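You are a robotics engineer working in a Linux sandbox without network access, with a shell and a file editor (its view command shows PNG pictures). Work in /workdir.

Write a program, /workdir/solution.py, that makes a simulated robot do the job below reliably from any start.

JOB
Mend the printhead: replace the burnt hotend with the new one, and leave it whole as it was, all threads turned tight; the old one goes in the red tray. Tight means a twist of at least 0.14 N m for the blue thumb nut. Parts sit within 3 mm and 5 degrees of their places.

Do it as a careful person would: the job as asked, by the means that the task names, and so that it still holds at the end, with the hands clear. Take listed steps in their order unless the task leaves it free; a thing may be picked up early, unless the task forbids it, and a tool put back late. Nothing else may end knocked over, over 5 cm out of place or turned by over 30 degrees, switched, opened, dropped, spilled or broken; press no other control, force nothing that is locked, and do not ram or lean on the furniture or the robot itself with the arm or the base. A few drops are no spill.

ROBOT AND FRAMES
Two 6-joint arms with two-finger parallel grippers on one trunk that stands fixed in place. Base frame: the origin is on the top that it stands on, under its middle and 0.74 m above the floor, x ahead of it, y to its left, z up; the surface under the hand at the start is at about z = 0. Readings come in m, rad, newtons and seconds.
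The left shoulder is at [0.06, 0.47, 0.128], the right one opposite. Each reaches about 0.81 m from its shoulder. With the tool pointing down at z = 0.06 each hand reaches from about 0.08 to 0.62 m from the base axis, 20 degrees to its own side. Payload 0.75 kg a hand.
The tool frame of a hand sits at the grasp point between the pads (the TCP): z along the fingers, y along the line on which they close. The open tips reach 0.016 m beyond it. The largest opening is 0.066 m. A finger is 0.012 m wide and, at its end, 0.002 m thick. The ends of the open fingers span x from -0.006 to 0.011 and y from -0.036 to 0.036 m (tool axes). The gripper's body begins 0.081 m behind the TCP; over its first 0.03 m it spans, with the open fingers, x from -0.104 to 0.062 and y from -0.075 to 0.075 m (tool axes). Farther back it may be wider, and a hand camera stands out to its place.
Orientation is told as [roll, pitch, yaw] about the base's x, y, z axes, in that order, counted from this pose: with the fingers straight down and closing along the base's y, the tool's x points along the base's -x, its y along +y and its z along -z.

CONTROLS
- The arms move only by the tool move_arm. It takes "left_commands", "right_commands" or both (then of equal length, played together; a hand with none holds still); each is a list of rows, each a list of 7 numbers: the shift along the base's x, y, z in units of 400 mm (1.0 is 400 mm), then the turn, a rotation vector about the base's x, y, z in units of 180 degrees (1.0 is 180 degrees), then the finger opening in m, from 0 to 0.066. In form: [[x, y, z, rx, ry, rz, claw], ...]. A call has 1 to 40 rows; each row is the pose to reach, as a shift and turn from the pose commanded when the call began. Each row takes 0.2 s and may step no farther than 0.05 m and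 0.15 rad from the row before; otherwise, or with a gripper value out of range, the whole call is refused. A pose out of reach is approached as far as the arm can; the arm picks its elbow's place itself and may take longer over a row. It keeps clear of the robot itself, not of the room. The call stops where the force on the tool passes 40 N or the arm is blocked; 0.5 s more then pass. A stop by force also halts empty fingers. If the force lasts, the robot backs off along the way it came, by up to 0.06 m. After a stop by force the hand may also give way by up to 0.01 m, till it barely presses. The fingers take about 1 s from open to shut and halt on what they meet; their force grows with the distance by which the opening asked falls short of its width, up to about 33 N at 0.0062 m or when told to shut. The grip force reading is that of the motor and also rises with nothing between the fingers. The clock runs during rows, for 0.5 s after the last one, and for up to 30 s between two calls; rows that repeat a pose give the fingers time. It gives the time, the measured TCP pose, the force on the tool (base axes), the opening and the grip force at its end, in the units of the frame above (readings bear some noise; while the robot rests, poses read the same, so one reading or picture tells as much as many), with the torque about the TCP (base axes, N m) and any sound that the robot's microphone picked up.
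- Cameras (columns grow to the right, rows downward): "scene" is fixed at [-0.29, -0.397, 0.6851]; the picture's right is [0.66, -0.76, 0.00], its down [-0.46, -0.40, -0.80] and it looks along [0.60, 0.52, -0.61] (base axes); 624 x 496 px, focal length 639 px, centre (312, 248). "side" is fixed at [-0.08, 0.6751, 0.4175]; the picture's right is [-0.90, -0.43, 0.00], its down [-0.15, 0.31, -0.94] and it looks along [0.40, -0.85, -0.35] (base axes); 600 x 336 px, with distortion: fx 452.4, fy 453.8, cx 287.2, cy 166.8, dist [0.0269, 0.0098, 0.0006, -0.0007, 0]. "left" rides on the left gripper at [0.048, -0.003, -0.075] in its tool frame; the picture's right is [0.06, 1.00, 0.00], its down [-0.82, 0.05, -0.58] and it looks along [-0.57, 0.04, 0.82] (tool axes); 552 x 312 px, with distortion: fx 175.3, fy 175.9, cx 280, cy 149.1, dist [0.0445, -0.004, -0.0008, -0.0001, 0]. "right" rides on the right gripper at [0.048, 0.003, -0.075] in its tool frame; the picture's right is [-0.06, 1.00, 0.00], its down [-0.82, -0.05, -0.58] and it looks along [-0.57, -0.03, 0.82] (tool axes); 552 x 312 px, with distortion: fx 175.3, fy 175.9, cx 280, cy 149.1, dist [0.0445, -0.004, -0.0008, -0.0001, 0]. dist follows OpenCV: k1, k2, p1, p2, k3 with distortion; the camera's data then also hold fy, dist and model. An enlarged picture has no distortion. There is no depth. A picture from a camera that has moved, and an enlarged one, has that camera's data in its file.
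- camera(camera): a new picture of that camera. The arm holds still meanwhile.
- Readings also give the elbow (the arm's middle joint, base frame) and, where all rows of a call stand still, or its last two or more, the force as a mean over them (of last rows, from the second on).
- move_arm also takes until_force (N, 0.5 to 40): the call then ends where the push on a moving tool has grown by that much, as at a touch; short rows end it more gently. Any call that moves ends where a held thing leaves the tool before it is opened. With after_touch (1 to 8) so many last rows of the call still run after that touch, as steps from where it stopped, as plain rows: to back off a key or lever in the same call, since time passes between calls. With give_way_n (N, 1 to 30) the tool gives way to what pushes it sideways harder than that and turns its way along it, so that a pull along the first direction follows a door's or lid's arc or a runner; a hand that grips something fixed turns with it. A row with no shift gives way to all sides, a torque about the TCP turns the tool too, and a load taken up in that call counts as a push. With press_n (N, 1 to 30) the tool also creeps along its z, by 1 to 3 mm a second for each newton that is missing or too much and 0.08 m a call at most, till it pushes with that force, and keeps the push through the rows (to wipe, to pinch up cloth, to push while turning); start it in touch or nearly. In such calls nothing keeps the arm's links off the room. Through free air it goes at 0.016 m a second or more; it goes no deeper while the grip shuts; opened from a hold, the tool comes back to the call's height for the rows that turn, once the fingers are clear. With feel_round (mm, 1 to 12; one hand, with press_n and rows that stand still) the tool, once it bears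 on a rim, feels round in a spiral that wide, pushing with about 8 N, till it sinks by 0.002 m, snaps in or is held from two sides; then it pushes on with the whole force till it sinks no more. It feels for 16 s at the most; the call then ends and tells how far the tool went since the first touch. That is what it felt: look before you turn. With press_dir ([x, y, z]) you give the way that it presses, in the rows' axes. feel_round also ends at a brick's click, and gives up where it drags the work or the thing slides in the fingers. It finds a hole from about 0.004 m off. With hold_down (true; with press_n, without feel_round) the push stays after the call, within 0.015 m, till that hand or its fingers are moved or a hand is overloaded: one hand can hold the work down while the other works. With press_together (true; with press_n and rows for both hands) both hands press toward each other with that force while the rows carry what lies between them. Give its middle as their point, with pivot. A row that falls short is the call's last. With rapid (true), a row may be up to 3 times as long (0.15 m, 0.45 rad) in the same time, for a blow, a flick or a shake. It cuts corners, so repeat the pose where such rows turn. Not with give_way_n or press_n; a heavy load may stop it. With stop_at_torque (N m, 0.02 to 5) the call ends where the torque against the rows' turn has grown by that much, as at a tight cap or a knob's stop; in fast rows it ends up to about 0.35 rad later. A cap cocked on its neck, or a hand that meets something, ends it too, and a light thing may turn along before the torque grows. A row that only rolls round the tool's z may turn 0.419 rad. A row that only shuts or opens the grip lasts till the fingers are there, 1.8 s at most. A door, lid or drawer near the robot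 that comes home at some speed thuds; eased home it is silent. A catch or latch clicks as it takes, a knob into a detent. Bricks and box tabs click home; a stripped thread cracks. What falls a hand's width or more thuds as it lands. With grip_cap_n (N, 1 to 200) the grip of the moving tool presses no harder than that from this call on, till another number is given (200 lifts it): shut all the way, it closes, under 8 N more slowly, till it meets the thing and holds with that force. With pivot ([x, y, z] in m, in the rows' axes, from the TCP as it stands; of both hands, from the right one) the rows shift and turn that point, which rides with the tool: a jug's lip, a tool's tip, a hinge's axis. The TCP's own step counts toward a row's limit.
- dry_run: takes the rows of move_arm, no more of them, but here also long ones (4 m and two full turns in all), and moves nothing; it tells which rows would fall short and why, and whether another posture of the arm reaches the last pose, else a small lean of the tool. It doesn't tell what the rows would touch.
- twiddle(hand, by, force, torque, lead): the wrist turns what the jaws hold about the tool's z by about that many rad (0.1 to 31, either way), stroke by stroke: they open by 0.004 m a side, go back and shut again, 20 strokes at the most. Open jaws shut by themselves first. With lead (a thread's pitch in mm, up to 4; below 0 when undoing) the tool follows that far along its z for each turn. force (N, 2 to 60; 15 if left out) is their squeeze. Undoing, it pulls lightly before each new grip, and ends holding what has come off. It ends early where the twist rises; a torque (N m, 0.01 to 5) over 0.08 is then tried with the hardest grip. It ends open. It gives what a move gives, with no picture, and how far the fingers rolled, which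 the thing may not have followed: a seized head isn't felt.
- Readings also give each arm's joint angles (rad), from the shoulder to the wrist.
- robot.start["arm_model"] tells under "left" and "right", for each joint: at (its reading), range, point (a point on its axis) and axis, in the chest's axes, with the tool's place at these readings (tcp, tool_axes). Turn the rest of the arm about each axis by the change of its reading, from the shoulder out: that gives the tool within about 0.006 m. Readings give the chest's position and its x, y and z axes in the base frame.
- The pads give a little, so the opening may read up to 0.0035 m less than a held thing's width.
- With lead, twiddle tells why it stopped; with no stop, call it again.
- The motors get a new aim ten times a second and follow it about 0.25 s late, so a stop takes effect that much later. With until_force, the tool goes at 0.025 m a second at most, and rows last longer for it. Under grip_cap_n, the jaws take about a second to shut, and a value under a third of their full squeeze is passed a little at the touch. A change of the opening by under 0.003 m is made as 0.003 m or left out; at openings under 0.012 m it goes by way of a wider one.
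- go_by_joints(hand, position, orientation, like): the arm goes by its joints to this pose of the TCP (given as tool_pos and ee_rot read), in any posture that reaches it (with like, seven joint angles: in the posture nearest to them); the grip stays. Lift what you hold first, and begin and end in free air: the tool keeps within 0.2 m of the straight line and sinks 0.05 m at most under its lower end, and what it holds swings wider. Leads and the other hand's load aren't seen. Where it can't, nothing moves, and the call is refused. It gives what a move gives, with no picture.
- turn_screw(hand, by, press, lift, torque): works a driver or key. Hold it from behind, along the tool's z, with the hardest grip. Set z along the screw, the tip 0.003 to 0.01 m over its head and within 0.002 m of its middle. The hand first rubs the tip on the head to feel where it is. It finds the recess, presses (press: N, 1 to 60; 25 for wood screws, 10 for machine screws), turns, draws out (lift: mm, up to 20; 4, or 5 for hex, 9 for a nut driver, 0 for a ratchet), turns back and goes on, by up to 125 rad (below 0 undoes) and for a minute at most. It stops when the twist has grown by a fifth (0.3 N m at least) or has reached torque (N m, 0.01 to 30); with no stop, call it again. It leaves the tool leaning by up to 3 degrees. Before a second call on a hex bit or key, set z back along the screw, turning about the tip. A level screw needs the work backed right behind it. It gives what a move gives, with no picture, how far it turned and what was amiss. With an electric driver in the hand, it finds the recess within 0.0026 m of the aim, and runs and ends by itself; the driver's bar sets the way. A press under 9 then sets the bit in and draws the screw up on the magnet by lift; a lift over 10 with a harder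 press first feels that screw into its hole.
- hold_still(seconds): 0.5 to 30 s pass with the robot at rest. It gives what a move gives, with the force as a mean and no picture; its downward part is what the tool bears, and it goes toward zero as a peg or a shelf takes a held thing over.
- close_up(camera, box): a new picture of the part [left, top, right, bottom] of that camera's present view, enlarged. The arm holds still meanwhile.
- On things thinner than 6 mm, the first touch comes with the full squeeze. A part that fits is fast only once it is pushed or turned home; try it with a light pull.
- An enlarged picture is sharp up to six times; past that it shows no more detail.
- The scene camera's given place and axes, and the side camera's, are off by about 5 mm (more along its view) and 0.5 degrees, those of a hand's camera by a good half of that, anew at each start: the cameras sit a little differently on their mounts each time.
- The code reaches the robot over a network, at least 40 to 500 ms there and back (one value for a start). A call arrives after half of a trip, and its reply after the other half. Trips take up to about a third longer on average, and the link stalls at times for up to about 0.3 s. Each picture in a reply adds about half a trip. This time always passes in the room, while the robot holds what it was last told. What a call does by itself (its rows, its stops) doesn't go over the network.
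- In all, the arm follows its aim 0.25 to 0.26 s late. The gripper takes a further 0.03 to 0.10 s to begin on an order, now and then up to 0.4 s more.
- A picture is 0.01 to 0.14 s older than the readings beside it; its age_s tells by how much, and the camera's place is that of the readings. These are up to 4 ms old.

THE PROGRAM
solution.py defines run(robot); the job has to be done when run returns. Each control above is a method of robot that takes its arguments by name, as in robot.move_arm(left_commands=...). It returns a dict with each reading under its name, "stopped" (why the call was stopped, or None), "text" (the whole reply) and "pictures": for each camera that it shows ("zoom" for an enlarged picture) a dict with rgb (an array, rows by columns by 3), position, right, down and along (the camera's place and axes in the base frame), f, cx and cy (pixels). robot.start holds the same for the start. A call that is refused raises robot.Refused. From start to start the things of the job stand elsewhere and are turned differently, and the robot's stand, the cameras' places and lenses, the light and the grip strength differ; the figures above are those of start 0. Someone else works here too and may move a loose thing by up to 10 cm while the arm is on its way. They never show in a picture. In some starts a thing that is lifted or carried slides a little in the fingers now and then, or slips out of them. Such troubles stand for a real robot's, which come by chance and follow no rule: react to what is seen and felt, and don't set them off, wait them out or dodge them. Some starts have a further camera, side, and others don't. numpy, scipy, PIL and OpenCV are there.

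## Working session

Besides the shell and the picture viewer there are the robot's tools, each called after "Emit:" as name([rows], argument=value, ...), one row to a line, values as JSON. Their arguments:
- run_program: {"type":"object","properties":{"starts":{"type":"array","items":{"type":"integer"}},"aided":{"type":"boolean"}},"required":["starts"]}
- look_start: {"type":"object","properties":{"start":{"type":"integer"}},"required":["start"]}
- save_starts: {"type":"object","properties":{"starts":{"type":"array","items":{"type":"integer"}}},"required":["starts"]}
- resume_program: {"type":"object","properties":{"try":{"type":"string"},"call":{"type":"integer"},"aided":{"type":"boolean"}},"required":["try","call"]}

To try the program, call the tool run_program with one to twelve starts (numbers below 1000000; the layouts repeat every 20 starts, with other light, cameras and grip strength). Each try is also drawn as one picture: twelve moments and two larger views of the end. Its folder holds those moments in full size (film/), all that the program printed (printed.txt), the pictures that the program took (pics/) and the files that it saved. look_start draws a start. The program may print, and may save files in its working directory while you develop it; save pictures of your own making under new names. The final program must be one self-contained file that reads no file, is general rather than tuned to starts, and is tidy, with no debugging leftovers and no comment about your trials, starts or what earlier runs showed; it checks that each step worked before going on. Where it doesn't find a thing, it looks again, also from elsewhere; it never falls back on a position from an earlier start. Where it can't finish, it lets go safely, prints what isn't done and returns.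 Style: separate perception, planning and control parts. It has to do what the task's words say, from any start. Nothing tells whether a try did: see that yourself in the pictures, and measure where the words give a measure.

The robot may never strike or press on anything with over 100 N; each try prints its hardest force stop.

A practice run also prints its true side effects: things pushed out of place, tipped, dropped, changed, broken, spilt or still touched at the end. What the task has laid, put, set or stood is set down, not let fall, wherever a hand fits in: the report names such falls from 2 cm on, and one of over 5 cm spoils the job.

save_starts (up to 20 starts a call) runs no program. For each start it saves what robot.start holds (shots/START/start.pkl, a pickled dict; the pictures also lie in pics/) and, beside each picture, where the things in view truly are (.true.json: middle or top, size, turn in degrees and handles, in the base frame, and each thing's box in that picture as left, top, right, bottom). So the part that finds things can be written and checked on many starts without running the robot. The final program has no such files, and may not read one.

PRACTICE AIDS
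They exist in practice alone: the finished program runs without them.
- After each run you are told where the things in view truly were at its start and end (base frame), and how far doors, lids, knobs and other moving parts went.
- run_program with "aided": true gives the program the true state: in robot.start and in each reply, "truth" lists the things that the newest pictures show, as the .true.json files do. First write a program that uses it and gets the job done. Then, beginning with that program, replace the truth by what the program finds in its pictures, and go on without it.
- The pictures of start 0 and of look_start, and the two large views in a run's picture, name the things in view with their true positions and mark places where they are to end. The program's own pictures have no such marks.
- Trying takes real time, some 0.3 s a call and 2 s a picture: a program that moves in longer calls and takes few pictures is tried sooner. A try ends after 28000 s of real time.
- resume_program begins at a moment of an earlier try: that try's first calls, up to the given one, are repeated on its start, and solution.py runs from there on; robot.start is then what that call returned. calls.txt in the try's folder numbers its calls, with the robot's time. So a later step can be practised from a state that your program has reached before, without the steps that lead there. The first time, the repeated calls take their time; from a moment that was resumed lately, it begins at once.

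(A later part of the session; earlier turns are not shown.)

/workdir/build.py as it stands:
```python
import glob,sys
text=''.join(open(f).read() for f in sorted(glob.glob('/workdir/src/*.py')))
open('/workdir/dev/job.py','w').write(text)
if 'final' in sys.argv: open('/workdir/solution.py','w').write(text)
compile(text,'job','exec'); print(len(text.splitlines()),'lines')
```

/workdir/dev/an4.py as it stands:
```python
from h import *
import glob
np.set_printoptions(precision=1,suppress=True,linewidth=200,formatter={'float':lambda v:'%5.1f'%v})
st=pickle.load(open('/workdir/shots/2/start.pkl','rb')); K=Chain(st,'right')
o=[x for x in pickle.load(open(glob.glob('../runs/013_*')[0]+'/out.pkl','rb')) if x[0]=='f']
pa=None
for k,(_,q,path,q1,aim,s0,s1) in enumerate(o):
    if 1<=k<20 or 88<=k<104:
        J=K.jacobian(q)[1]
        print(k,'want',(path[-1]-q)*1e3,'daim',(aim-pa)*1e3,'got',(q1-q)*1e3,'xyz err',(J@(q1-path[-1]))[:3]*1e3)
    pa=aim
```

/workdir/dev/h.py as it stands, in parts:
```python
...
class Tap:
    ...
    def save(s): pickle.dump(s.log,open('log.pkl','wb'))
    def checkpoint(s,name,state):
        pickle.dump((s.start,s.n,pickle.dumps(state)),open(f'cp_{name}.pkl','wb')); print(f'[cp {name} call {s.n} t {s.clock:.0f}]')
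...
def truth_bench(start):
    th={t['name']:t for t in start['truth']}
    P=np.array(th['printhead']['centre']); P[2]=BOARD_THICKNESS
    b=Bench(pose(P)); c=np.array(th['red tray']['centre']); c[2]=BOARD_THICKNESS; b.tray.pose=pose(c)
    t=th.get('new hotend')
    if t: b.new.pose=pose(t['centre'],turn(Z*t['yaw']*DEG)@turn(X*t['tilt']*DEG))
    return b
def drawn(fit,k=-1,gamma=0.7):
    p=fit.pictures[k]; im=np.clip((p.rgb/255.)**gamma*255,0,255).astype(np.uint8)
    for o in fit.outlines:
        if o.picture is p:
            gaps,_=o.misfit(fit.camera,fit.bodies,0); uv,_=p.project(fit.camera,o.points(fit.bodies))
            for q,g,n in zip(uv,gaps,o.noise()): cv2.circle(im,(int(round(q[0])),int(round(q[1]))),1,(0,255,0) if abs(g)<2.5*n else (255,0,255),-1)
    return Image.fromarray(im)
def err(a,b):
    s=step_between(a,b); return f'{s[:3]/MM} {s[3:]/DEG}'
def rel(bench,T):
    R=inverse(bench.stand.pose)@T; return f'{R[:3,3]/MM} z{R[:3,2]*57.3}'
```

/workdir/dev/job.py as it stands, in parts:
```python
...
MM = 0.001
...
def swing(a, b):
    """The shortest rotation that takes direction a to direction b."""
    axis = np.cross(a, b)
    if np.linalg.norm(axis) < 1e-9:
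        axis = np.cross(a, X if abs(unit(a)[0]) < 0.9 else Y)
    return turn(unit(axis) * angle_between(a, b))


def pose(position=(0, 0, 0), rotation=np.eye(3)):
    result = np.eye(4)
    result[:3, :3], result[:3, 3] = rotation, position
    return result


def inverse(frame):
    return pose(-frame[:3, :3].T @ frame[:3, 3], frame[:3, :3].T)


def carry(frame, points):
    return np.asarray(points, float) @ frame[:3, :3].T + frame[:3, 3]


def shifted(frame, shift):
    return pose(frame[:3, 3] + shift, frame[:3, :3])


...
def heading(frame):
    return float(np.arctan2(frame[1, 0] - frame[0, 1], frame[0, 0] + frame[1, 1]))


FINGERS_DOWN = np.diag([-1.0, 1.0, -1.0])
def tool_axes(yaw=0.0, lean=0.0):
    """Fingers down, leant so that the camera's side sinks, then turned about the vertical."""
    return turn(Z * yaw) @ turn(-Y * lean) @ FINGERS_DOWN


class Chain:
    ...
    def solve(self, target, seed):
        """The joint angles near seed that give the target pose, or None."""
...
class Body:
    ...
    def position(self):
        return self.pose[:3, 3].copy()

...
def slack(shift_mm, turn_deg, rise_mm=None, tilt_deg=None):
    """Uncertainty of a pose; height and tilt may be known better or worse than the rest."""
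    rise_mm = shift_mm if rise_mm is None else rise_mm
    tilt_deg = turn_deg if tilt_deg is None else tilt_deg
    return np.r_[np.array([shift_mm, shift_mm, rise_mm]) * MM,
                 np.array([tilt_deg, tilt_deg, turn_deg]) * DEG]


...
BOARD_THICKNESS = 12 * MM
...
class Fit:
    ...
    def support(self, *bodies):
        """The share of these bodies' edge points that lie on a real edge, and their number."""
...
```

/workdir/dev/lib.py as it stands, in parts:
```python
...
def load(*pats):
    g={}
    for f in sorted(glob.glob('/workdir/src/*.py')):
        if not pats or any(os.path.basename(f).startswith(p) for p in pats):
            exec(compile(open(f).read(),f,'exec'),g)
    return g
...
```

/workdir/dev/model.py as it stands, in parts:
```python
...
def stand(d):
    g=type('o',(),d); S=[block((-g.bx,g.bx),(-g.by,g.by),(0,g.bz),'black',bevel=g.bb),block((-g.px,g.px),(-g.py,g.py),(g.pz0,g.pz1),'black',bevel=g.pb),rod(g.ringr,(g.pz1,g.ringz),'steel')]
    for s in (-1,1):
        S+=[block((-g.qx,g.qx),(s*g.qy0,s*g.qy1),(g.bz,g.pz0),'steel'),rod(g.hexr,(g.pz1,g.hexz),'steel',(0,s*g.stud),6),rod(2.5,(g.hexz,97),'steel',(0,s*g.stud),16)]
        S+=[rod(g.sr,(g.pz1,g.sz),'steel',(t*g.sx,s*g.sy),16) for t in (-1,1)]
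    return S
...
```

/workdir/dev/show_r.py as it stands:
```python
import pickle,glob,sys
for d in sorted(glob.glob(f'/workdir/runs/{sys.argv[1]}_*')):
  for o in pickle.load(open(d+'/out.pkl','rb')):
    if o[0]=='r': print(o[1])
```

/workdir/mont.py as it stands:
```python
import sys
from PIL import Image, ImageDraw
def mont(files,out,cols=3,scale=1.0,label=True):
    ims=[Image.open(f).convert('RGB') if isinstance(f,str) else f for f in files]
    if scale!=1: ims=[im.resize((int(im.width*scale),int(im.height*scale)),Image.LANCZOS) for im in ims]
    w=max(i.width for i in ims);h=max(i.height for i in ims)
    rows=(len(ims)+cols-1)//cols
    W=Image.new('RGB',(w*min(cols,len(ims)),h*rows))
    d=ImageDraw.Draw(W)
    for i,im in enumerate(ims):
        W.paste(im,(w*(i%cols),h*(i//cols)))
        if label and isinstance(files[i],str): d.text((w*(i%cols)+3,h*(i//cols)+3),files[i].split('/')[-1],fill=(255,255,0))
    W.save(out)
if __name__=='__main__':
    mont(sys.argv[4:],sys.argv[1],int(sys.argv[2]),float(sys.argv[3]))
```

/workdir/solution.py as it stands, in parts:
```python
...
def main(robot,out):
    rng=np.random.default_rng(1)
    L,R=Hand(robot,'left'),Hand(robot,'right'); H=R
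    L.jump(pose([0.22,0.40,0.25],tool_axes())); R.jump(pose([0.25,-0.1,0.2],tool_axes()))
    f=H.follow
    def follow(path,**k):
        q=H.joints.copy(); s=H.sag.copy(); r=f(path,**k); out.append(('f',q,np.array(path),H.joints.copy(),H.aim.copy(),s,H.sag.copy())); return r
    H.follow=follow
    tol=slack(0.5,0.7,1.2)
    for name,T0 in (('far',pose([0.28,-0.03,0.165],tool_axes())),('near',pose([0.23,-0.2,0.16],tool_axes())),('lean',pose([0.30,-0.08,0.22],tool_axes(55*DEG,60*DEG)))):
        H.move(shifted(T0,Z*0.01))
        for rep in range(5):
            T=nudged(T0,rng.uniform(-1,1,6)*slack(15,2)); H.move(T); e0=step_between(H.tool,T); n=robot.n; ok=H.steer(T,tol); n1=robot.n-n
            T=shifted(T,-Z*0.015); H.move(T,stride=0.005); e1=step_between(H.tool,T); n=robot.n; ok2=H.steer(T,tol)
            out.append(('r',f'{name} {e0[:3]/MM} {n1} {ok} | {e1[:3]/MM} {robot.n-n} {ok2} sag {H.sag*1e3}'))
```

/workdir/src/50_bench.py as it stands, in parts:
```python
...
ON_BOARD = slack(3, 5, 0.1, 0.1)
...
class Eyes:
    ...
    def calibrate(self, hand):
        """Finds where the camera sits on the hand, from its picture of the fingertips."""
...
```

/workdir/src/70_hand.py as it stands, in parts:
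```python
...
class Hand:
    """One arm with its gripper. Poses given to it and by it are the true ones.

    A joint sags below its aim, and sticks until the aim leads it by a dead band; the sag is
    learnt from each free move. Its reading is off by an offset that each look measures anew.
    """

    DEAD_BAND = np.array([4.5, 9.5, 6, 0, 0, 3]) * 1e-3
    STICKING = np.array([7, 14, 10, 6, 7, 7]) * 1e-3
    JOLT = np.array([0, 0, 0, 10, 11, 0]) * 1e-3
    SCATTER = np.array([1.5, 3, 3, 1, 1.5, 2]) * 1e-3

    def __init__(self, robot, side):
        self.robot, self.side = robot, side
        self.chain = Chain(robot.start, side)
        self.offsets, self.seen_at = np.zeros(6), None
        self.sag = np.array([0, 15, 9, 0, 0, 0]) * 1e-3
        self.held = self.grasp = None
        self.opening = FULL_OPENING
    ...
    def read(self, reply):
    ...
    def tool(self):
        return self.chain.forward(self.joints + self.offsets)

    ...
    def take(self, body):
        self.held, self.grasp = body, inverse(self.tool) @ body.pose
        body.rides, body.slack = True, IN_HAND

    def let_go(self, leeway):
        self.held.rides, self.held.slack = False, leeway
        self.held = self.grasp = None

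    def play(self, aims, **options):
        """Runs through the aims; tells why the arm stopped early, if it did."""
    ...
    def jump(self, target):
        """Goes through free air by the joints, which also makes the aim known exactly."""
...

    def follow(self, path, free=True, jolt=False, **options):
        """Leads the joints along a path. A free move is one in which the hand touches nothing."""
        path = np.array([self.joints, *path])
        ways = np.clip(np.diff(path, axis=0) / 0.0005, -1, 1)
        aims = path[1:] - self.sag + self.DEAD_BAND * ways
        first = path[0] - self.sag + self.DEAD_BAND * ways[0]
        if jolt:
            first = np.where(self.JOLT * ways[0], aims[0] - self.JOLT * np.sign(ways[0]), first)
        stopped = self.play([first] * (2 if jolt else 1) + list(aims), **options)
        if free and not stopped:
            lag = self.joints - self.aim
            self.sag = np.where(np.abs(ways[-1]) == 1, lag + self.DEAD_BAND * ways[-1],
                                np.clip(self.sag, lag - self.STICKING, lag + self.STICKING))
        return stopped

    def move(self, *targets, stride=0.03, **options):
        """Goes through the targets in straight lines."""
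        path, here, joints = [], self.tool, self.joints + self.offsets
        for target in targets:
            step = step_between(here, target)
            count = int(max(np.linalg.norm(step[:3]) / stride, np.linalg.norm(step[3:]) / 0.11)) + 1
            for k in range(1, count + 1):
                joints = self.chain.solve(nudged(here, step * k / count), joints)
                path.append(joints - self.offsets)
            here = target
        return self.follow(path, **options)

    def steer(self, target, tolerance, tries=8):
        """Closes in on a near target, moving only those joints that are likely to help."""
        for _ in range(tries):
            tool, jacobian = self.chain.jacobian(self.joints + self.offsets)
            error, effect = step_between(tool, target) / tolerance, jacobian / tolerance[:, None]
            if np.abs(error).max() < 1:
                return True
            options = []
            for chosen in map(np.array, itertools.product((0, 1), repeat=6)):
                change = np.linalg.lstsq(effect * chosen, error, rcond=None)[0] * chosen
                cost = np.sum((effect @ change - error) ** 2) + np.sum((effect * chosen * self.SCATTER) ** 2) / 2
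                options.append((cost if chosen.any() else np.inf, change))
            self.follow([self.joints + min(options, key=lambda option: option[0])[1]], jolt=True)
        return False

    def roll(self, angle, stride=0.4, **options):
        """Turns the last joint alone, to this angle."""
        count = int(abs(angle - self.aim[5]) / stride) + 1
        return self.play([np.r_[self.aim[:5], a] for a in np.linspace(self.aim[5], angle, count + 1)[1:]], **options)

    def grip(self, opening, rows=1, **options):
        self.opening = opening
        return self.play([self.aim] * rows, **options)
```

```bash
cd /workdir/dev; sed -i 's/013_/016_/; s/1<=k<20 or 88<=k<104/11<=k<20 or 27<=k<36 or 78<=k<95/' an4.py; python3 an4.py | cut -c1-190
```

```text
11 want [  0.0  -2.4   0.0   3.3   3.1   0.0] daim [ -0.3  -2.4  -0.2   3.3   0.2  -3.0] got [  0.4  -0.1  -0.9   1.2   2.0   0.0] xyz err [  0.4   0.3  -0.9]
12 want [-32.4  14.7 -118.2   2.9 177.6 -38.7] daim [-36.5  33.7 -125.0   2.9 177.6 -41.7] got [-33.6   5.9 -107.3   8.7 170.2 -29.0] xyz err [ -0.9  -0.7   1.2]
13 want [  0.0   2.5   0.0  -2.9  -3.9 -10.7] daim [  4.5   2.5   6.0  -2.9  -3.9 -10.7] got [ -0.9   6.3  -3.3   1.7   4.2 -14.0] xyz err [ -0.8  -0.5  -0.8]
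14 want [  0.0   0.0   0.0  -2.5  -4.4   2.5] daim [ -0.9  -9.5  -3.3  -2.5  -4.4   8.5] got [  1.0  -0.3  -5.2  -3.6 -12.1  -0.0] xyz err [  0.9   2.4   1.6]
15 want [  0.0   0.0   0.0  -1.2  12.7   3.4] daim [  1.0  -0.3  -5.2  -1.2  12.7   3.4] got [ -0.2   1.2  -6.5  -2.1  14.7  -0.0] xyz err [  0.7   0.7   1.3]
16 want [  0.0   4.0   0.0   1.4   5.0   3.2] daim [ -0.2  14.7  -6.5   1.4   5.0   3.2] got [  0.2   2.4  -3.9  -4.9   1.9   3.0] xyz err [  1.6   0.6   1.9]
17 want [  0.0   0.0   6.9   5.8   0.0   0.0] daim [  0.2  -9.5   9.0   5.8   0.0  -3.0] got [  0.7  -0.6   2.2   7.3   2.5   0.0] xyz err [ -0.4   0.6   1.7]
18 want [  0.0   3.3   0.0  -3.0   2.5   0.0] daim [  0.7  12.2  -6.0  -3.0   5.0   0.0] got [ -0.4   1.4  -0.3   3.8   1.5  -0.0] xyz err [ -1.0   0.7   1.0]
19 want [  0.0   0.0   0.0  -5.9   0.0   0.0] daim [ -0.4  -9.5  -0.3  -5.9   0.0  -0.0] got [ -0.6   0.3  -8.8 -11.2  12.0   0.0] xyz err [  0.9  -1.2   2.5]
27 want [  0.0   2.2   0.0  -4.8   0.0   0.0] daim [ -0.2   2.2  -0.0  -4.8  -0.1  -0.0] got [ -0.2   0.4   0.0  -3.1   2.8  -0.0] xyz err [ -0.5  -0.5   0.9]
28 want [  4.5   3.9  46.8 -12.1 -51.7   5.5] daim [  8.8   3.9  52.8 -12.1 -48.9   8.5] got [  3.3  -0.2  49.0 -18.3 -51.8   4.0] xyz err [  1.4  -1.3   1.4]
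29 want [  0.0   2.8   0.0   8.9  -2.4   0.0] daim [ -4.5   2.8  -6.0   8.9  -2.4  -3.0] got [  0.3   5.1   2.9   0.1   0.4   5.0] xyz err [  1.0  -1.7  -2.0]
30 want [  0.0  -4.0   0.0   8.2  -6.0  -4.5] daim [  0.3 -23.0   2.9   8.2  -6.0  -2.5] got [ -0.7   0.3   0.0  12.7  -2.1   0.0] xyz err [ -0.8  -0.4  -2.1]
31 want [  0.0  -4.2   0.0  -2.8  -3.9  -5.3] daim [ -0.7  -4.2   0.0  -2.8  -3.9  -5.3] got [  0.3  -0.2  -0.7   1.1  -0.6  -4.0] xyz err [ -1.0  -0.0  -1.8]
32 want [  0.0  -3.7   0.0  -4.5  -2.5   0.0] daim [  0.3  -3.7  -0.7  -4.5  -2.5   3.0] got [ -0.1  -4.4  -0.6  -1.0  -6.4  -0.0] xyz err [ -0.2   1.1   0.6]
33 want [  0.0   0.0   0.0  -3.2   4.5   0.0] daim [ -0.1   9.5  -0.6  -3.2   4.5  -0.0] got [  0.8  -0.8   0.1  -3.7  -4.8   0.0] xyz err [  0.5   1.8   0.4]
34 want [  0.0   0.0   0.0  -1.4   9.2   0.0] daim [  0.8  -0.8   0.1  -1.4   9.2   0.0] got [ -0.7  -0.4  -0.1  -7.3  10.1   0.0] xyz err [  1.3  -0.8   0.2]
35 want [  0.0   2.3   0.0   7.6   0.0   0.0] daim [ -0.7  11.4  -0.1   7.6   0.0   0.0] got [  0.6   0.2  -0.1   7.3   3.8  -0.0] xyz err [ -0.5  -0.6   1.1]
78 want [  0.0  -2.3   0.0   3.0  -1.6  -2.8] daim [ -0.5 -10.6  -0.2   3.0  -1.6  -4.8] got [  0.3  -3.0   0.3   2.2   3.8   0.0] xyz err [ -0.5  -1.0   0.2]
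79 want [  0.0   0.0   0.0   0.0  -5.8  -2.3] daim [  0.3   9.5   0.3   0.0  -5.8  -2.3] got [ -0.4  -0.2  -0.5   1.7 -10.2  -5.0] xyz err [  0.3   1.0   0.1]
80 want [  0.0   0.0   0.0  -0.8   5.1   2.0] daim [ -0.4  -0.2  -0.5   0.9   5.1   8.0] got [  0.8   0.4   0.6   3.5  -2.8  -0.0] xyz err [ -0.2   1.8  -0.3]
81 want [  0.0   0.0   0.0  -5.5   7.1   3.1] daim [  0.8   0.4   0.6  -5.5   7.1   3.1] got [ -0.7  -0.4   0.4  -8.4   8.5   7.0] xyz err [  0.5  -0.7   0.0]
82 want [  0.0   0.0   0.0   4.0  -2.0  -4.8] daim [ -0.7  -0.4   0.4   4.0  -2.0 -10.8] got [  0.3   0.4  -0.2   1.2   8.7  -5.0] xyz err [ -0.6  -2.0   0.0]
83 want [  0.0   0.0   0.0   2.4 -10.4   0.0] daim [  0.3   0.4  -0.2   2.4 -10.4   3.0] got [ -0.8  -0.8   0.8  -3.5 -14.3   0.0] xyz err [  1.5  -0.2  -0.0]
84 want [-62.8 -41.6 -44.9  14.1  49.7 -58.3] daim [-68.2 -51.9 -50.1  14.1  49.7 -61.3] got [-66.5 -48.6 -31.0  19.9  45.4 -59.0] xyz err [ -1.6  -2.9  -1.8]
85 want [  0.0   4.6 -11.0   0.0   0.0  -4.3] daim [  4.5  23.6 -11.0   0.0   0.0  -4.3] got [ -2.0   7.4 -10.3   1.4   1.5  -4.0] xyz err [  0.1  -0.5  -1.1]
86 want [  5.6  -3.3   0.0  -7.2  -2.3   4.7] daim [  8.2 -22.3   6.0  -5.8  -0.9  10.7] got [  6.2  -3.0  -4.0  -0.5   7.0   2.0] xyz err [ -1.7   0.1   1.1]
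87 want [  0.0   2.8   0.0  -7.4  -3.7   3.3] daim [ -4.5  21.8  -4.0  -7.4  -3.7   3.3] got [  1.9   7.0  -3.1  -9.8  -7.1   3.0] xyz err [  0.8   1.5  -0.4]
88 want [  0.0   0.0   0.0   0.0   8.2   2.7] daim [  1.9  -9.5  -3.1   0.0   8.2   2.7] got [ -0.6   0.2  -3.3  -3.3   5.3   0.0] xyz err [  1.5   0.8   0.9]
89 want [  0.0   0.0   0.0   3.7   7.3   2.1] daim [ -0.6   0.2  -3.3   0.3   7.3   2.1] got [  0.7  -0.0  -3.4  -4.2   1.8   9.0] xyz err [  2.2   0.9   1.0]
90 want [  0.0   3.2   0.0   6.9  10.4  -6.0] daim [  0.7  12.7  -3.4   6.9  10.4 -12.0] got [  2.5   1.5  -2.3   7.3  14.7   0.0] xyz err [ -0.9   0.2   1.2]
91 want [  0.0  -6.3  12.5  -4.3 -18.9  -2.8] daim [  2.5 -25.3  16.2  -4.3 -18.9  -2.8] got [  0.1  -5.6  -1.1   0.0  -9.3  -9.0] xyz err [  0.2   1.9   3.8]
92 want [  0.0   0.0  13.0  -4.5  -8.6   6.4] daim [  0.1   9.5  13.0  -4.5  -8.6  12.4] got [  1.6   0.8  13.1  -1.3 -16.1   7.0] xyz err [ -0.1   1.9  -0.3]
93 want [ -6.6  10.3  39.4   4.6 -44.1  -7.4] daim [ -9.6  20.6  39.4   4.6 -44.1 -13.4] got [ -2.6   9.7  38.9  -0.4 -41.3  -1.0] xyz err [ -0.5  -0.2   0.3]
94 want [ 65.3  -2.1 -31.8  -4.9   4.1  61.9] daim [ 74.3 -21.1 -43.8  -4.9   4.1  67.9] got [ 66.0  -4.5 -27.3  -0.0   7.1  50.0] xyz err [ -2.0  -1.0  -0.6]
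```

```bash
cd /workdir; python3 - <<'EOF'
s=open('src/70_hand.py').read()
a=s.index('    def follow('); b=s.index('    def move(')
s=s[:a]+'''    def follow(self, path, free=True, **options):
        """Leads the joints along a path. A free move is one in which the hand touches nothing."""
        path = np.array([self.joints, *path])
        ways = np.clip(np.diff(path, axis=0) / 0.0005, -1, 1)
        aims = path - self.sag + self.DEAD_BAND * np.r_[ways[:1], ways]
        stopped = self.play(aims, **options)
        if free and not stopped:
            crept = np.abs(self.joints - path[0]) > 0.003
            way = np.where(np.abs(ways[-1]) == 1, ways[-1], np.sign(self.joints - path[0]) * crept)
            self.sag += 0.7 * np.abs(way) * (self.joints - self.aim + self.DEAD_BAND * way - self.sag)
        return stopped

'''+s[b:]
s=s.replace(", jolt=True)",")").replace('''    STICKING = np.array([7, 14, 10, 6, 7, 7]) * 1e-3
    JOLT = np.array([0, 0, 0, 10, 11, 0]) * 1e-3
''','').replace("[4.5, 9.5, 6, 0, 0, 3]","[4.5, 9.5, 5, 1, 1, 3]").replace("[1.5, 3, 3, 1, 1.5, 2]","[1.5, 3, 3.5, 2.5, 3, 3]")
s=s.replace('''                change = np.linalg.lstsq(effect * chosen, error, rcond=None)[0] * chosen
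''','''                used = effect * chosen
                change = np.linalg.solve(used.T @ used + np.eye(6) / 0.02 ** 2, used.T @ error)
''').replace("np.sum((effect * chosen * self.SCATTER) ** 2) / 2","np.sum((used * self.SCATTER) ** 2) / 2")
open('src/70_hand.py','w').write(s)
EOF
python3 build.py; sed -i 's/tol=slack(0.5,0.7,1.2)/tol=slack(0.7,0.8,1.3)/' solution.py
```

```text
779 lines
```

Emit:
run_program(starts=[22], aided=true)

```text
start 22: the program crashed; ended at 104 s after 92 calls; force stops 0; side effects: none; picture: runs/017_start22/film.png
truly, at the start (base frame, m): new hotend middle [0.207, -0.023, 0.025], turned 17.0 degrees; orange fan cover middle [0.235, 0.07, 0.087], turned -90.0 degrees; blue thumb nut middle [0.235, 0.108, 0.108], turned -90.0 degrees; blue thumb nut middle [0.235, 0.032, 0.108], turned -90.0 degrees; burnt hotend middle [0.235, 0.07, 0.074], turned -90.0 degrees; head scrap top [0.22, -0.135, 0.016], turned -90.0 degrees; printhead middle [0.235, 0.07, 0.06], turned -90.0 degrees; red tray middle [0.22, -0.135, 0.024], turned -90.0 degrees; printhead kit board middle [0.25, 0.07, 0.019], turned -90.0 degrees; leaflet middle [0.52, 0.005, 0.133], turned -77.0 degrees; blue cloth middle [0.264, 0.515, 0.023], its own corners [[0.187, 0.538, 0.001], [0.194, 0.426, 0.007], [0.341, 0.549, 0.001], [0.248, 0.576, 0.018]], 21% lying open
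truly, at the end (base frame, m): new hotend middle [0.207, -0.023, 0.025], turned 17.0 degrees; orange fan cover middle [0.235, 0.07, 0.087], turned -90.0 degrees; blue thumb nut middle [0.235, 0.108, 0.108], turned -90.0 degrees; blue thumb nut middle [0.235, 0.032, 0.108], turned -90.0 degrees; burnt hotend middle [0.235, 0.07, 0.074], turned -90.0 degrees; head scrap top [0.22, -0.135, 0.016], turned -90.0 degrees; red tray middle [0.22, -0.135, 0.024], turned -90.0 degrees; printhead middle [0.235, 0.07, 0.06], turned -90.0 degrees; blue cloth middle [0.264, 0.515, 0.023], its own corners [[0.187, 0.538, 0.001], [0.194, 0.426, 0.007], [0.341, 0.549, 0.001], [0.248, 0.576, 0.018]], 21% lying open; leaflet middle [0.52, 0.005, 0.133], turned -77.0 degrees; printhead kit board middle [0.25, 0.07, 0.019], turned -90.0 degrees
Traceback (most recent call last):
  File "solution.py", line 5, in run
    try: main(robot,out)
         ~~~~^^^^^^^^^^^
  File "solution.py", line 19, in main
    T=nudged(T0,rng.uniform(-1,1,6)*slack(15,2)); H.move(T); e0=step_between(H.tool,T); n=robot.n; ok=H.steer(T,tol); n1=robot.n-n
                                                                                                      ~~~~~~~^^^^^^^
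  File "/workdir/dev/job.py", line 769, in steer
    self.follow([self.joints + min(options, key=lambda option: option[0])[1]])
    ~~~~~~~~~~~^^^^^^^^^^^^^^^^^^^^^^^^^^^^^^^^^^^^^^^^^^^^^^^^^^^^^^^^^^^^^^^
  File "solution.py", line 13, in follow
    q=H.joints.copy(); s=H.sag.copy(); r=f(path,**k); out.append(('f',q,np.array(path),H.joints.copy(),H.aim.copy(),s,H.sag.copy())); return r
                                         ~^^^^^^^^^^
  File "/workdir/dev/job.py", line 737, in follow
    stopped = self.play(aims, **options)
  File "/workdir/dev/job.py", line 717, in play
    reply = self.read(self.robot.move_arm(**{f"{self.side}_commands": rows}, **options))
                      ~~~~~~~~~~~~~~~~~~~^^^^^^^^^^^^^^^^^^^^^^^^^^^^^^^^^^^^^^^^^^^^^^
  File "/workdir/dev/h.py", line 20, in g
    s.n+=1; r=f(**k); s.note(r)
              ~^^^^^
Refused: row 2 steps farther than a row can; nothing moved
```

```bash
cd /workdir; python3 dev/show_r.py 017
```

```text
far [ 0.05 -1.09 -2.48] 5 True | [-0.25  0.61  2.72] 3 True sag [ 0.63 19.79 11.98  0.4  -1.43 -1.28]
far [ 0.13  0.08 -0.41] 0 True | [-0.27 -0.32 -1.11] 0 True sag [ 0.51 18.29 10.86  0.99 -1.42  5.98]
far [ 1.69 -1.25  3.3 ] 5 True | [ 0.39 -1.95 -3.5 ] 3 True sag [-1.95 16.97  8.81  0.24  0.96 -2.44]
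far [ 0.3  -1.03  5.61] 5 True | [ 1.   -1.03 -3.59] 2 True sag [ 1.72 16.25  6.58 -0.59 -0.36  3.39]
far [0.65 3.24 3.64] 3 True | [1.25 0.04 0.04] 4 True sag [ 0.84 13.07 13.49 -3.07  3.98  0.9 ]
near [ 1.68 -0.62 -1.7 ] 3 True | [-0.82 -0.42 -0.1 ] 1 True sag [ 1.02 11.9   9.26 -3.11  0.22  1.69]
near [0.89 0.56 2.18] 1 True | [-0.51 -0.74 -0.52] 1 True sag [-0.82 13.24  6.61  0.88 -4.57 -0.41]
near [2.39 3.3  1.3 ] 1 True | [-1.01 -1.3   0.2 ] 2 True sag [ 0.28  8.63 13.38 -2.68 -1.24  0.3 ]
near [0.04 1.39 0.9 ] 1 True | [-0.36 -3.71 -1.3 ] 1 True sag [ 1.32 13.7   9.62  1.69 -1.27 -0.25]
near [-1.66  0.25 -1.34] 3 True | [ 0.44 -1.45 -1.34] 2 True sag [ 3.55 12.58  5.4  -2.29  1.82  2.03]
lean [-0.58  0.71 -0.73] 2 True | [1.12 0.41 1.47] 3 True sag [  0.63  12.91  13.59  23.21   5.28 -21.53]
lean [0.36 0.78 0.85] 1 True | [-1.94 -1.62 -3.55] 5 True sag [  2.23  13.07  10.83 -19.23   1.16  19.94]
```

```bash
cd /workdir; python3 - <<'EOF'
import pickle,glob,numpy as np
np.set_printoptions(precision=3,suppress=True,linewidth=200)
d=glob.glob('runs/017_*')[0]
for n,name,k,r in pickle.load(open(d+'/log.pkl','rb'))[-3:]:
    print(n,name,len(k['right_commands']),{a:b for a,b in r.items() if not a.startswith('left') and a not in('text','truth','chest position','chest axes','right_elbow')})
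o=[x for x in pickle.load(open(d+'/out.pkl','rb')) if x[0]=='f'][-1]
print(o[1],o[2],o[3],o[4],sep='\n')
EOF
```

```text
89 move_arm 2 {'stopped': None, 'clock': 102.3, 'right_tool_pos': [0.3168, -0.0837, 0.2273], 'right_ee_rot': [-0.084, -1.148, 0.983], 'right_wrist_force': [0.6, 1.0, 0.2], 'right_torque': [-0.04, -0.04, -0.05], 'right_width': 0.0659, 'right_grasp_force': 0.1, 'right_joint angles': [1.045, -0.162, 0.0, 2.162, -1.597, 0.141, 1.623], "right joints allow a turn about the tool's z of": [1.396, -4.712]}
90 move_arm 2 {'stopped': None, 'clock': 103.3, 'right_tool_pos': [0.3198, -0.0834, 0.2318], 'right_ee_rot': [-0.102, -1.187, 1.0], 'right_wrist_force': [0.5, 2.7, 0.8], 'right_torque': [-0.06, -0.08, -0.06], 'right_width': 0.0659, 'right_grasp_force': 0.0, 'right_joint angles': [1.038, -0.162, 0.0, 2.173, -1.93, 0.147, 1.948], "right joints allow a turn about the tool's z of": [1.222, -5.061]}
91 move_arm 2 {'stopped': None, 'clock': 104.4, 'right_tool_pos': [0.3259, -0.0805, 0.2456], 'right_ee_rot': [-0.063, -1.262, 0.984], 'right_wrist_force': [-2.0, -1.6, 0.2], 'right_torque': [-0.07, 0.06, 0.03], 'right_width': 0.0659, 'right_grasp_force': 0.0, 'right_joint angles': [1.009, -0.162, 0.0, 2.173, -2.546, 0.155, 2.559], "right joints allow a turn about the tool's z of": [0.524, -5.585]}
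[ 1.038 -0.163  2.172 -1.93   0.147  1.948]
[[ 1.009 -0.163  2.172 -1.909  0.032  1.918]]
[ 1.009 -0.162  2.172 -2.546  0.155  2.559]
[ 0.928 -0.172  2.092 -0.583 -0.01   0.539]
```

```bash
cd /workdir
sed -i 's/^ON_STAND = .*/ON_STAND = slack(0.6, 0.6, 0, 0)/; s/^ON_BOARD = .*/ON_BOARD = slack(3, 5, 0, 0)/' src/50_bench.py; python3 build.py
cat > dev/x.py <<'EOF'
from h import *
class Exp:
    def __init__(s,robot,state=None):
        s.robot=robot; s.E=Eyes(robot); s.n=robot.n
        if state: s.b,s.L,s.R=state
        else:
            s.b=truth_bench(robot.start); s.L,s.R=Hand(robot,'left'),Hand(robot,'right')
            for H in (s.L,s.R): s.park(H,True)
        s.P=s.b.stand.position
    def park(s,H,jump=False):
        T=pose([0.22,0.40*(1 if H.side=='left' else -1),0.25],tool_axes())
        H.jump(T) if jump else H.move(pose(H.tool[:3,3]*[1,1,0]+Z*0.17,H.tool[:3,:3]),T)
    def cp(s,name): s.robot.checkpoint(name,(s.b,s.L,s.R))
    def look(s,H,tag,body,rad=0.02,quiet=False,spots=None):
        f=s.E.look(H,s.b,spots or [(s.P+[0,0,0.06],0.06),(body.position,rad)]); drawn(f).save(f'm{s.robot.n:03d}_{tag}.png')
        if not quiet: print(s.robot.n,tag,'in tool',carry(inverse(H.tool),body.position)/MM,'sup %.2f %.2f'%(f.support(*s.b.bodies)[0],f.support(body)[0]),'rel',rel(s.b,body.pose),'stand',(s.b.stand.position-s.P)[:2]/MM,'w %.1f'%(H.width/MM),H.reply.get('sound') or '')
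        return f
    def prepare(s,H):
        sg=1 if H.side=='left' else -1
        H.move(pose(s.P+[0.03,sg*0.13,0.16],tool_axes())); H.grip(0.045); s.E.calibrate(H); s.look(H,'far',s.b.stand,0.06,True)
    def unscrew(s,H,nut):
        H.move(pose(nut.position+Z*0.04,tool_axes())); H.opening=0.03; H.roll(2.95)
        yaw=heading(H.tool@pose(rotation=FINGERS_DOWN)); nut.slack=slack(1,1,2,0.3); tol=slack(0.7,0.8,1.3)
        over=lambda h: pose(nut.position+Z*h,tool_axes(yaw))@pose([-0.0025,0,0])
        H.move(over(0.03)); s.look(H,'hover',nut,quiet=True); H.steer(over(0.03),tol*2)
        H.move(over(0.016),stride=0.005); s.look(H,'down',nut,quiet=True)
        for k in range(11):
            H.steer(over(0.014),slack(1,1,1.3)); H.grip(0.0,grip_cap_n=20); st=H.roll(-2.95)
            s.look(H,'end',nut); h=carry(inverse(s.b.stand.pose),nut.position)[2]
            if st: print(st)
            if h>0.1005:
                t=H.tool; H.move(shifted(t,Z*0.003),free=False); print('   pull',err(t,H.tool),H.force); s.look(H,'pulled',nut)
                if carry(inverse(s.b.stand.pose),nut.position)[2]>h+0.001: return True
            H.grip(0.03); H.roll(2.95); s.look(H,'back',nut,quiet=True)
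    def setdown(s,H,body,xy,h,opening,rad=0.02):
        want=lambda z: pose([*xy,z],body.pose[:3,:3]@np.eye(3))
        R=swing(body.axis,Z)@body.pose[:3,:3]
        goal=lambda z: pose([*xy,BOARD_THICKNESS+h+z],R)@inverse(H.grasp)
        H.move(shifted(goal(0),Z*(H.tool[2,3]-goal(0)[2,3])),goal(0.012)); s.look(H,'low',body,spots=[(body.position,rad)])
        H.move(goal(-0.002),stride=0.004,free=False); s.look(H,'set',body,spots=[(body.position,rad)]); print('   z',body.position[2]/MM,H.force)
        H.let_go(slack(3,5,1,0)); H.grip(opening); H.move(shifted(H.tool,Z*0.03)); s.look(H,'left',body,spots=[(body.position,rad)]); body.slack=ON_BOARD
        H.move(shifted(H.tool,Z*(0.16-H.tool[2,3])))
EOF
cat > solution.py <<'EOF'
import sys; sys.path.insert(0,'/workdir/dev')
from x import *
def run(robot):
    robot=Tap(robot)
    try: main(Exp(robot))
    finally: robot.save()
def main(x):
    for H,nut,sg in ((x.R,x.b.nuts[0],-1),(x.L,x.b.nuts[1],1)):
        x.prepare(H)
        if not x.unscrew(H,nut): return
        H.take(nut); H.move(shifted(H.tool,Z*0.02),stride=0.01); x.look(H,'lifted',nut)
        x.setdown(H,nut,x.P[:2]+[0.03,sg*0.105],0.0065,0.032); x.park(H); x.cp('nut'+H.side)
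EOF
```

```text
779 lines
```

Emit:
run_program(starts=[0], aided=true)

```text
start 0: the program crashed; ended at 269 s after 234 calls; force stops 0; side effects: head stand was pushed out of place; picture: runs/018_start0/film.png
truly, at the start (base frame, m): new hotend middle [0.201, 0.133, 0.023], turned 171.0 degrees; orange fan cover middle [0.285, 0.02, 0.087], turned -90.0 degrees; blue thumb nut middle [0.285, 0.058, 0.108], turned -90.0 degrees; blue thumb nut middle [0.285, -0.018, 0.108], turned -90.0 degrees; burnt hotend middle [0.285, 0.02, 0.074], turned -90.0 degrees; head scrap top [0.27, -0.185, 0.016], turned -90.0 degrees; red tray middle [0.27, -0.185, 0.024], turned -90.0 degrees; printhead middle [0.285, 0.02, 0.06], turned -90.0 degrees; printhead kit board middle [0.3, 0.02, 0.019], turned -90.0 degrees; leaflet middle [0.583, -0.059, 0.133], turned -101.0 degrees; blue cloth middle [0.314, 0.465, 0.023], its own corners [[0.237, 0.489, 0.001], [0.244, 0.376, 0.007], [0.391, 0.499, 0.001], [0.298, 0.526, 0.018]], 21% lying open
truly, at the end (base frame, m): new hotend middle [0.205, 0.133, 0.023], turned 171.0 degrees; orange fan cover middle [0.318, 0.071, 0.092], turned -131.0 degrees; blue thumb nut middle [0.341, 0.099, 0.116], turned -142.0 degrees; blue thumb nut middle [0.316, -0.08, 0.019], turned 57.0 degrees; burnt hotend middle [0.318, 0.072, 0.079], turned -130.0 degrees; head scrap top [0.271, -0.185, 0.016], turned -90.0 degrees; printhead middle [0.319, 0.073, 0.065], turned -131.0 degrees; printhead kit board middle [0.301, 0.02, 0.019], turned -90.0 degrees; red tray middle [0.271, -0.185, 0.024], turned -90.0 degrees; leaflet middle [0.583, -0.059, 0.133], turned -101.0 degrees; blue cloth middle [0.314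, 0.465, 0.023], its own corners [[0.237, 0.489, 0.001], [0.244, 0.376, 0.007], [0.391, 0.499, 0.001], [0.298, 0.526, 0.018]], 21% lying open
 -99.31   7.46] z[-0.28 -0.14 57.3 ] stand [-0.36 -0.45] w 32.5 
[cp nutright call 135 t 155]
159 end in tool [10.46 -2.94 17.4 ] sup 0.39 0.02 rel [ 0.61 38.58 96.06] z[ 0.   -0.01 57.3 ] stand [-1.2  -0.58] w 0.0 
stopped in row 9 (left hand): the held thing left the tool; the commanded pose is now the measured one
174 end in tool [-13.11  -3.21  19.19] sup 0.59 0.38 rel [-0.5  39.33 95.61] z[-0.   -0.01 57.3 ] stand [-0.39  0.11] w 0.0 
stopped in row 12 (left hand): the held thing left the tool; the commanded pose is now the measured one
192 end in tool [-3.9  13.4  12.16] sup 0.10 0.00 rel [ 0.04 39.83 95.61] z[-0.   -0.01 57.3 ] stand [-0.97 -0.39] w 0.0 
210 end in tool [-4.45 50.24 -8.78] sup 0.18 0.00 rel [-0.12 39.51 95.61] z[-0.   -0.01 57.3 ] stand [-0.85 -0.07] w 0.0 
228 end in tool [-24.36  -5.47  14.22] sup 0.14 0.00 rel [-0.93 39.51 95.61] z[-0.   -0.01 57.3 ] stand [-0.35 -0.08] w 0.0 
stopped in row 13 (right hand): the arm was blocked; the commanded pose is now the measured one
Traceback (most recent call last):
  File "solution.py", line 5, in run
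    try: main(Exp(robot))
         ~~~~^^^^^^^^^^^^
  File "solution.py", line 10, in main
    if not x.unscrew(H,nut): return
           ~~~~~~~~~^^^^^^^
  File "/workdir/dev/x.py", line 28, in unscrew
    H.steer(over(0.014),slack(1,1,1.3)); H.grip(0.0,grip_cap_n=20); st=H.roll(-2.95)
    ~~~~~~~^^^^^^^^^^^^^^^^^^^^^^^^^^^^
  File "/workdir/dev/job.py", line 769, in steer
    self.follow([self.joints + min(options, key=lambda option: option[0])[1]])
    ~~~~~~~~~~~^^^^^^^^^^^^^^^^^^^^^^^^^^^^^^^^^^^^^^^^^^^^^^^^^^^^^^^^^^^^^^^
  File "/workdir/dev/job.py", line 737, in follow
    stopped = self.play(aims, **options)
  File "/workdir/dev/job.py", line 717, in play
    reply = self.read(self.robot.move_arm(**{f"{self.side}_commands": rows}, **options))
                      ~~~~~~~~~~~~~~~~~~~^^^^^^^^^^^^^^^^^^^^^^^^^^^^^^^^^^^^^^^^^^^^^^
  File "/workdir/dev/h.py", line 20, in g
    s.n+=1; r=f(**k); s.note(r)
              ~^^^^^
Refused: row 1 steps farther than a row can; nothing moved
```

```bash
cd /workdir; head -24 runs/018_start0/printed.txt
```

```text
27 end in tool [ 1.33 -0.06 14.93] sup 0.77 0.50 rel [ -0.3 -38.5  96.7] z[ 0.01  0.02 57.3 ] stand [0.33 0.17] w 19.3 
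39 end in tool [ 1.6  -0.16 13.78] sup 0.77 0.47 rel [ -0.53 -38.64  97.38] z[ 0.01  0.03 57.3 ] stand [ 0.43 -0.07] w 19.6 
50 end in tool [ 2.06 -0.13 12.98] sup 0.79 0.49 rel [ -0.41 -38.55  98.43] z[ 0.02  0.04 57.3 ] stand [ 0.36 -0.26] w 19.6 
61 end in tool [ 1.91 -0.09 13.85] sup 0.80 0.53 rel [ -0.38 -38.7   99.2 ] z[ 0.03  0.06 57.3 ] stand [ 0.25 -0.34] w 19.6 
71 end in tool [ 2.28 -0.1  15.31] sup 0.79 0.47 rel [ -0.51 -38.83  99.77] z[ 0.03  0.07 57.3 ] stand [ 0.15 -0.45] w 19.6 
81 end in tool [ 2.51 -0.06 14.76] sup 0.77 0.48 rel [ -0.43 -38.81 100.82] z[ 0.04  0.09 57.3 ] stand [ 0.1  -0.45] w 19.6 
   pull [-0.11 -0.3   0.32] [-0.11  0.05  0.23] [ -2.3  -3.5 -12.4]
85 pulled in tool [ 3.02 -0.11 15.28] sup 0.77 0.46 rel [ -0.44 -38.72 100.95] z[ 0.05  0.1  57.3 ] stand [ 0.06 -0.47] w 19.6 
97 end in tool [ 2.31 -0.17 11.79] sup 0.80 0.47 rel [ -0.48 -38.66 101.4 ] z[ 0.05  0.11 57.3 ] stand [ 0.02 -0.46] w 19.6 
   pull [-0.03 -0.91  0.11] [-0.32 -0.1   0.19] [ 0.7  2.9 -2.3]
101 pulled in tool [ 2.74 -0.12 11.18] sup 0.78 0.55 rel [ -0.3  -38.89 102.14] z[ 0.05  0.12 57.3 ] stand [-0.04 -0.42] w 19.6 
115 end in tool [ 1.12 -0.43 15.69] sup 0.74 0.42 rel [  1.63 -39.93 101.28] z[ 0.06  0.13 57.3 ] stand [-0.12 -0.39] w 19.6 
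   pull [0.41 0.49 3.97] [ 0.07 -0.15  0.2 ] [-1.3 -1.7 -3.2]
119 pulled in tool [-0.56 -0.33 18.26] sup 0.73 0.41 rel [  1.4  -40.5  103.41] z[ 0.06  0.13 57.3 ] stand [-0.16 -0.32] w 19.6 
123 lifted in tool [-0.43 -0.35 18.  ] sup 0.70 0.37 rel [  1.43 -40.63 122.34] z[ 0.12  0.76 57.29] stand [-0.09 -0.44] w 19.6 
126 low in tool [-0.29 -0.25 17.89] sup 0.59 0.33 rel [  34.44 -104.2    24.62] z[-0.47 -0.08 57.3 ] stand [-0.26 -0.28] w 19.6 
129 set in tool [-0.19 -0.21 17.69] sup 0.64 0.38 rel [  28.59 -102.97    8.09] z[-0.28 -0.14 57.3 ] stand [-0.43 -0.32] w 19.6 
   z 20.085145569328635 [ 0.2 -0.6  1.6]
133 left in tool [ 4.23  0.21 47.28] sup 0.76 0.62 rel [ 30.85 -99.31   7.46] z[-0.28 -0.14 57.3 ] stand [-0.36 -0.45] w 32.5 
[cp nutright call 135 t 155]
159 end in tool [10.46 -2.94 17.4 ] sup 0.39 0.02 rel [ 0.61 38.58 96.06] z[ 0.   -0.01 57.3 ] stand [-1.2  -0.58] w 0.0 
stopped in row 9 (left hand): the held thing left the tool; the commanded pose is now the measured one
174 end in tool [-13.11  -3.21  19.19] sup 0.59 0.38 rel [-0.5  39.33 95.61] z[-0.   -0.01 57.3 ] stand [-0.39  0.11] w 0.0 
stopped in row 12 (left hand): the held thing left the tool; the commanded pose is now the measured one
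```

```bash
cd /workdir; ls runs/018_start0/m1[0-6]*; python3 mont.py view/a.png 3 0.8 runs/018_start0/m1{01,15,19,23,29,4?,5?}_*.png; sed -n '136,160p' runs/018_start0/calls.txt | tr '\n' ';'
```

```text
runs/018_start0/m101_pulled.png
runs/018_start0/m106_back.png
runs/018_start0/m115_end.png
runs/018_start0/m119_pulled.png
runs/018_start0/m123_lifted.png
runs/018_start0/m126_low.png
runs/018_start0/m129_set.png
runs/018_start0/m133_left.png
runs/018_start0/m142_far.png
runs/018_start0/m148_hover.png
runs/018_start0/m152_down.png
runs/018_start0/m159_end.png
runs/018_start0/m164_back.png
136 157.5 s move_arm;137 158.7 s move_arm;138 158.9 s camera;139 159.2 s close_up;140 159.6 s camera;141 160.3 s close_up;142 160.6 s close_up;143 162.9 s move_arm;144 164.7 s move_arm;145 165.8 s move_arm;146 166.0 s camera;147 166.4 s close_up;148 166.7 s close_up;149 168.9 s move_arm;150 169.1 s camera;151 169.4 s close_up;152 169.8 s close_up;153 171.3 s move_arm;154 172.5 s move_arm;155 173.8 s move_arm;156 176.4 s move_arm;157 176.6 s camera;158 177.0 s close_up;159 177.3 s close_up;160 179.7 s move_arm;
```

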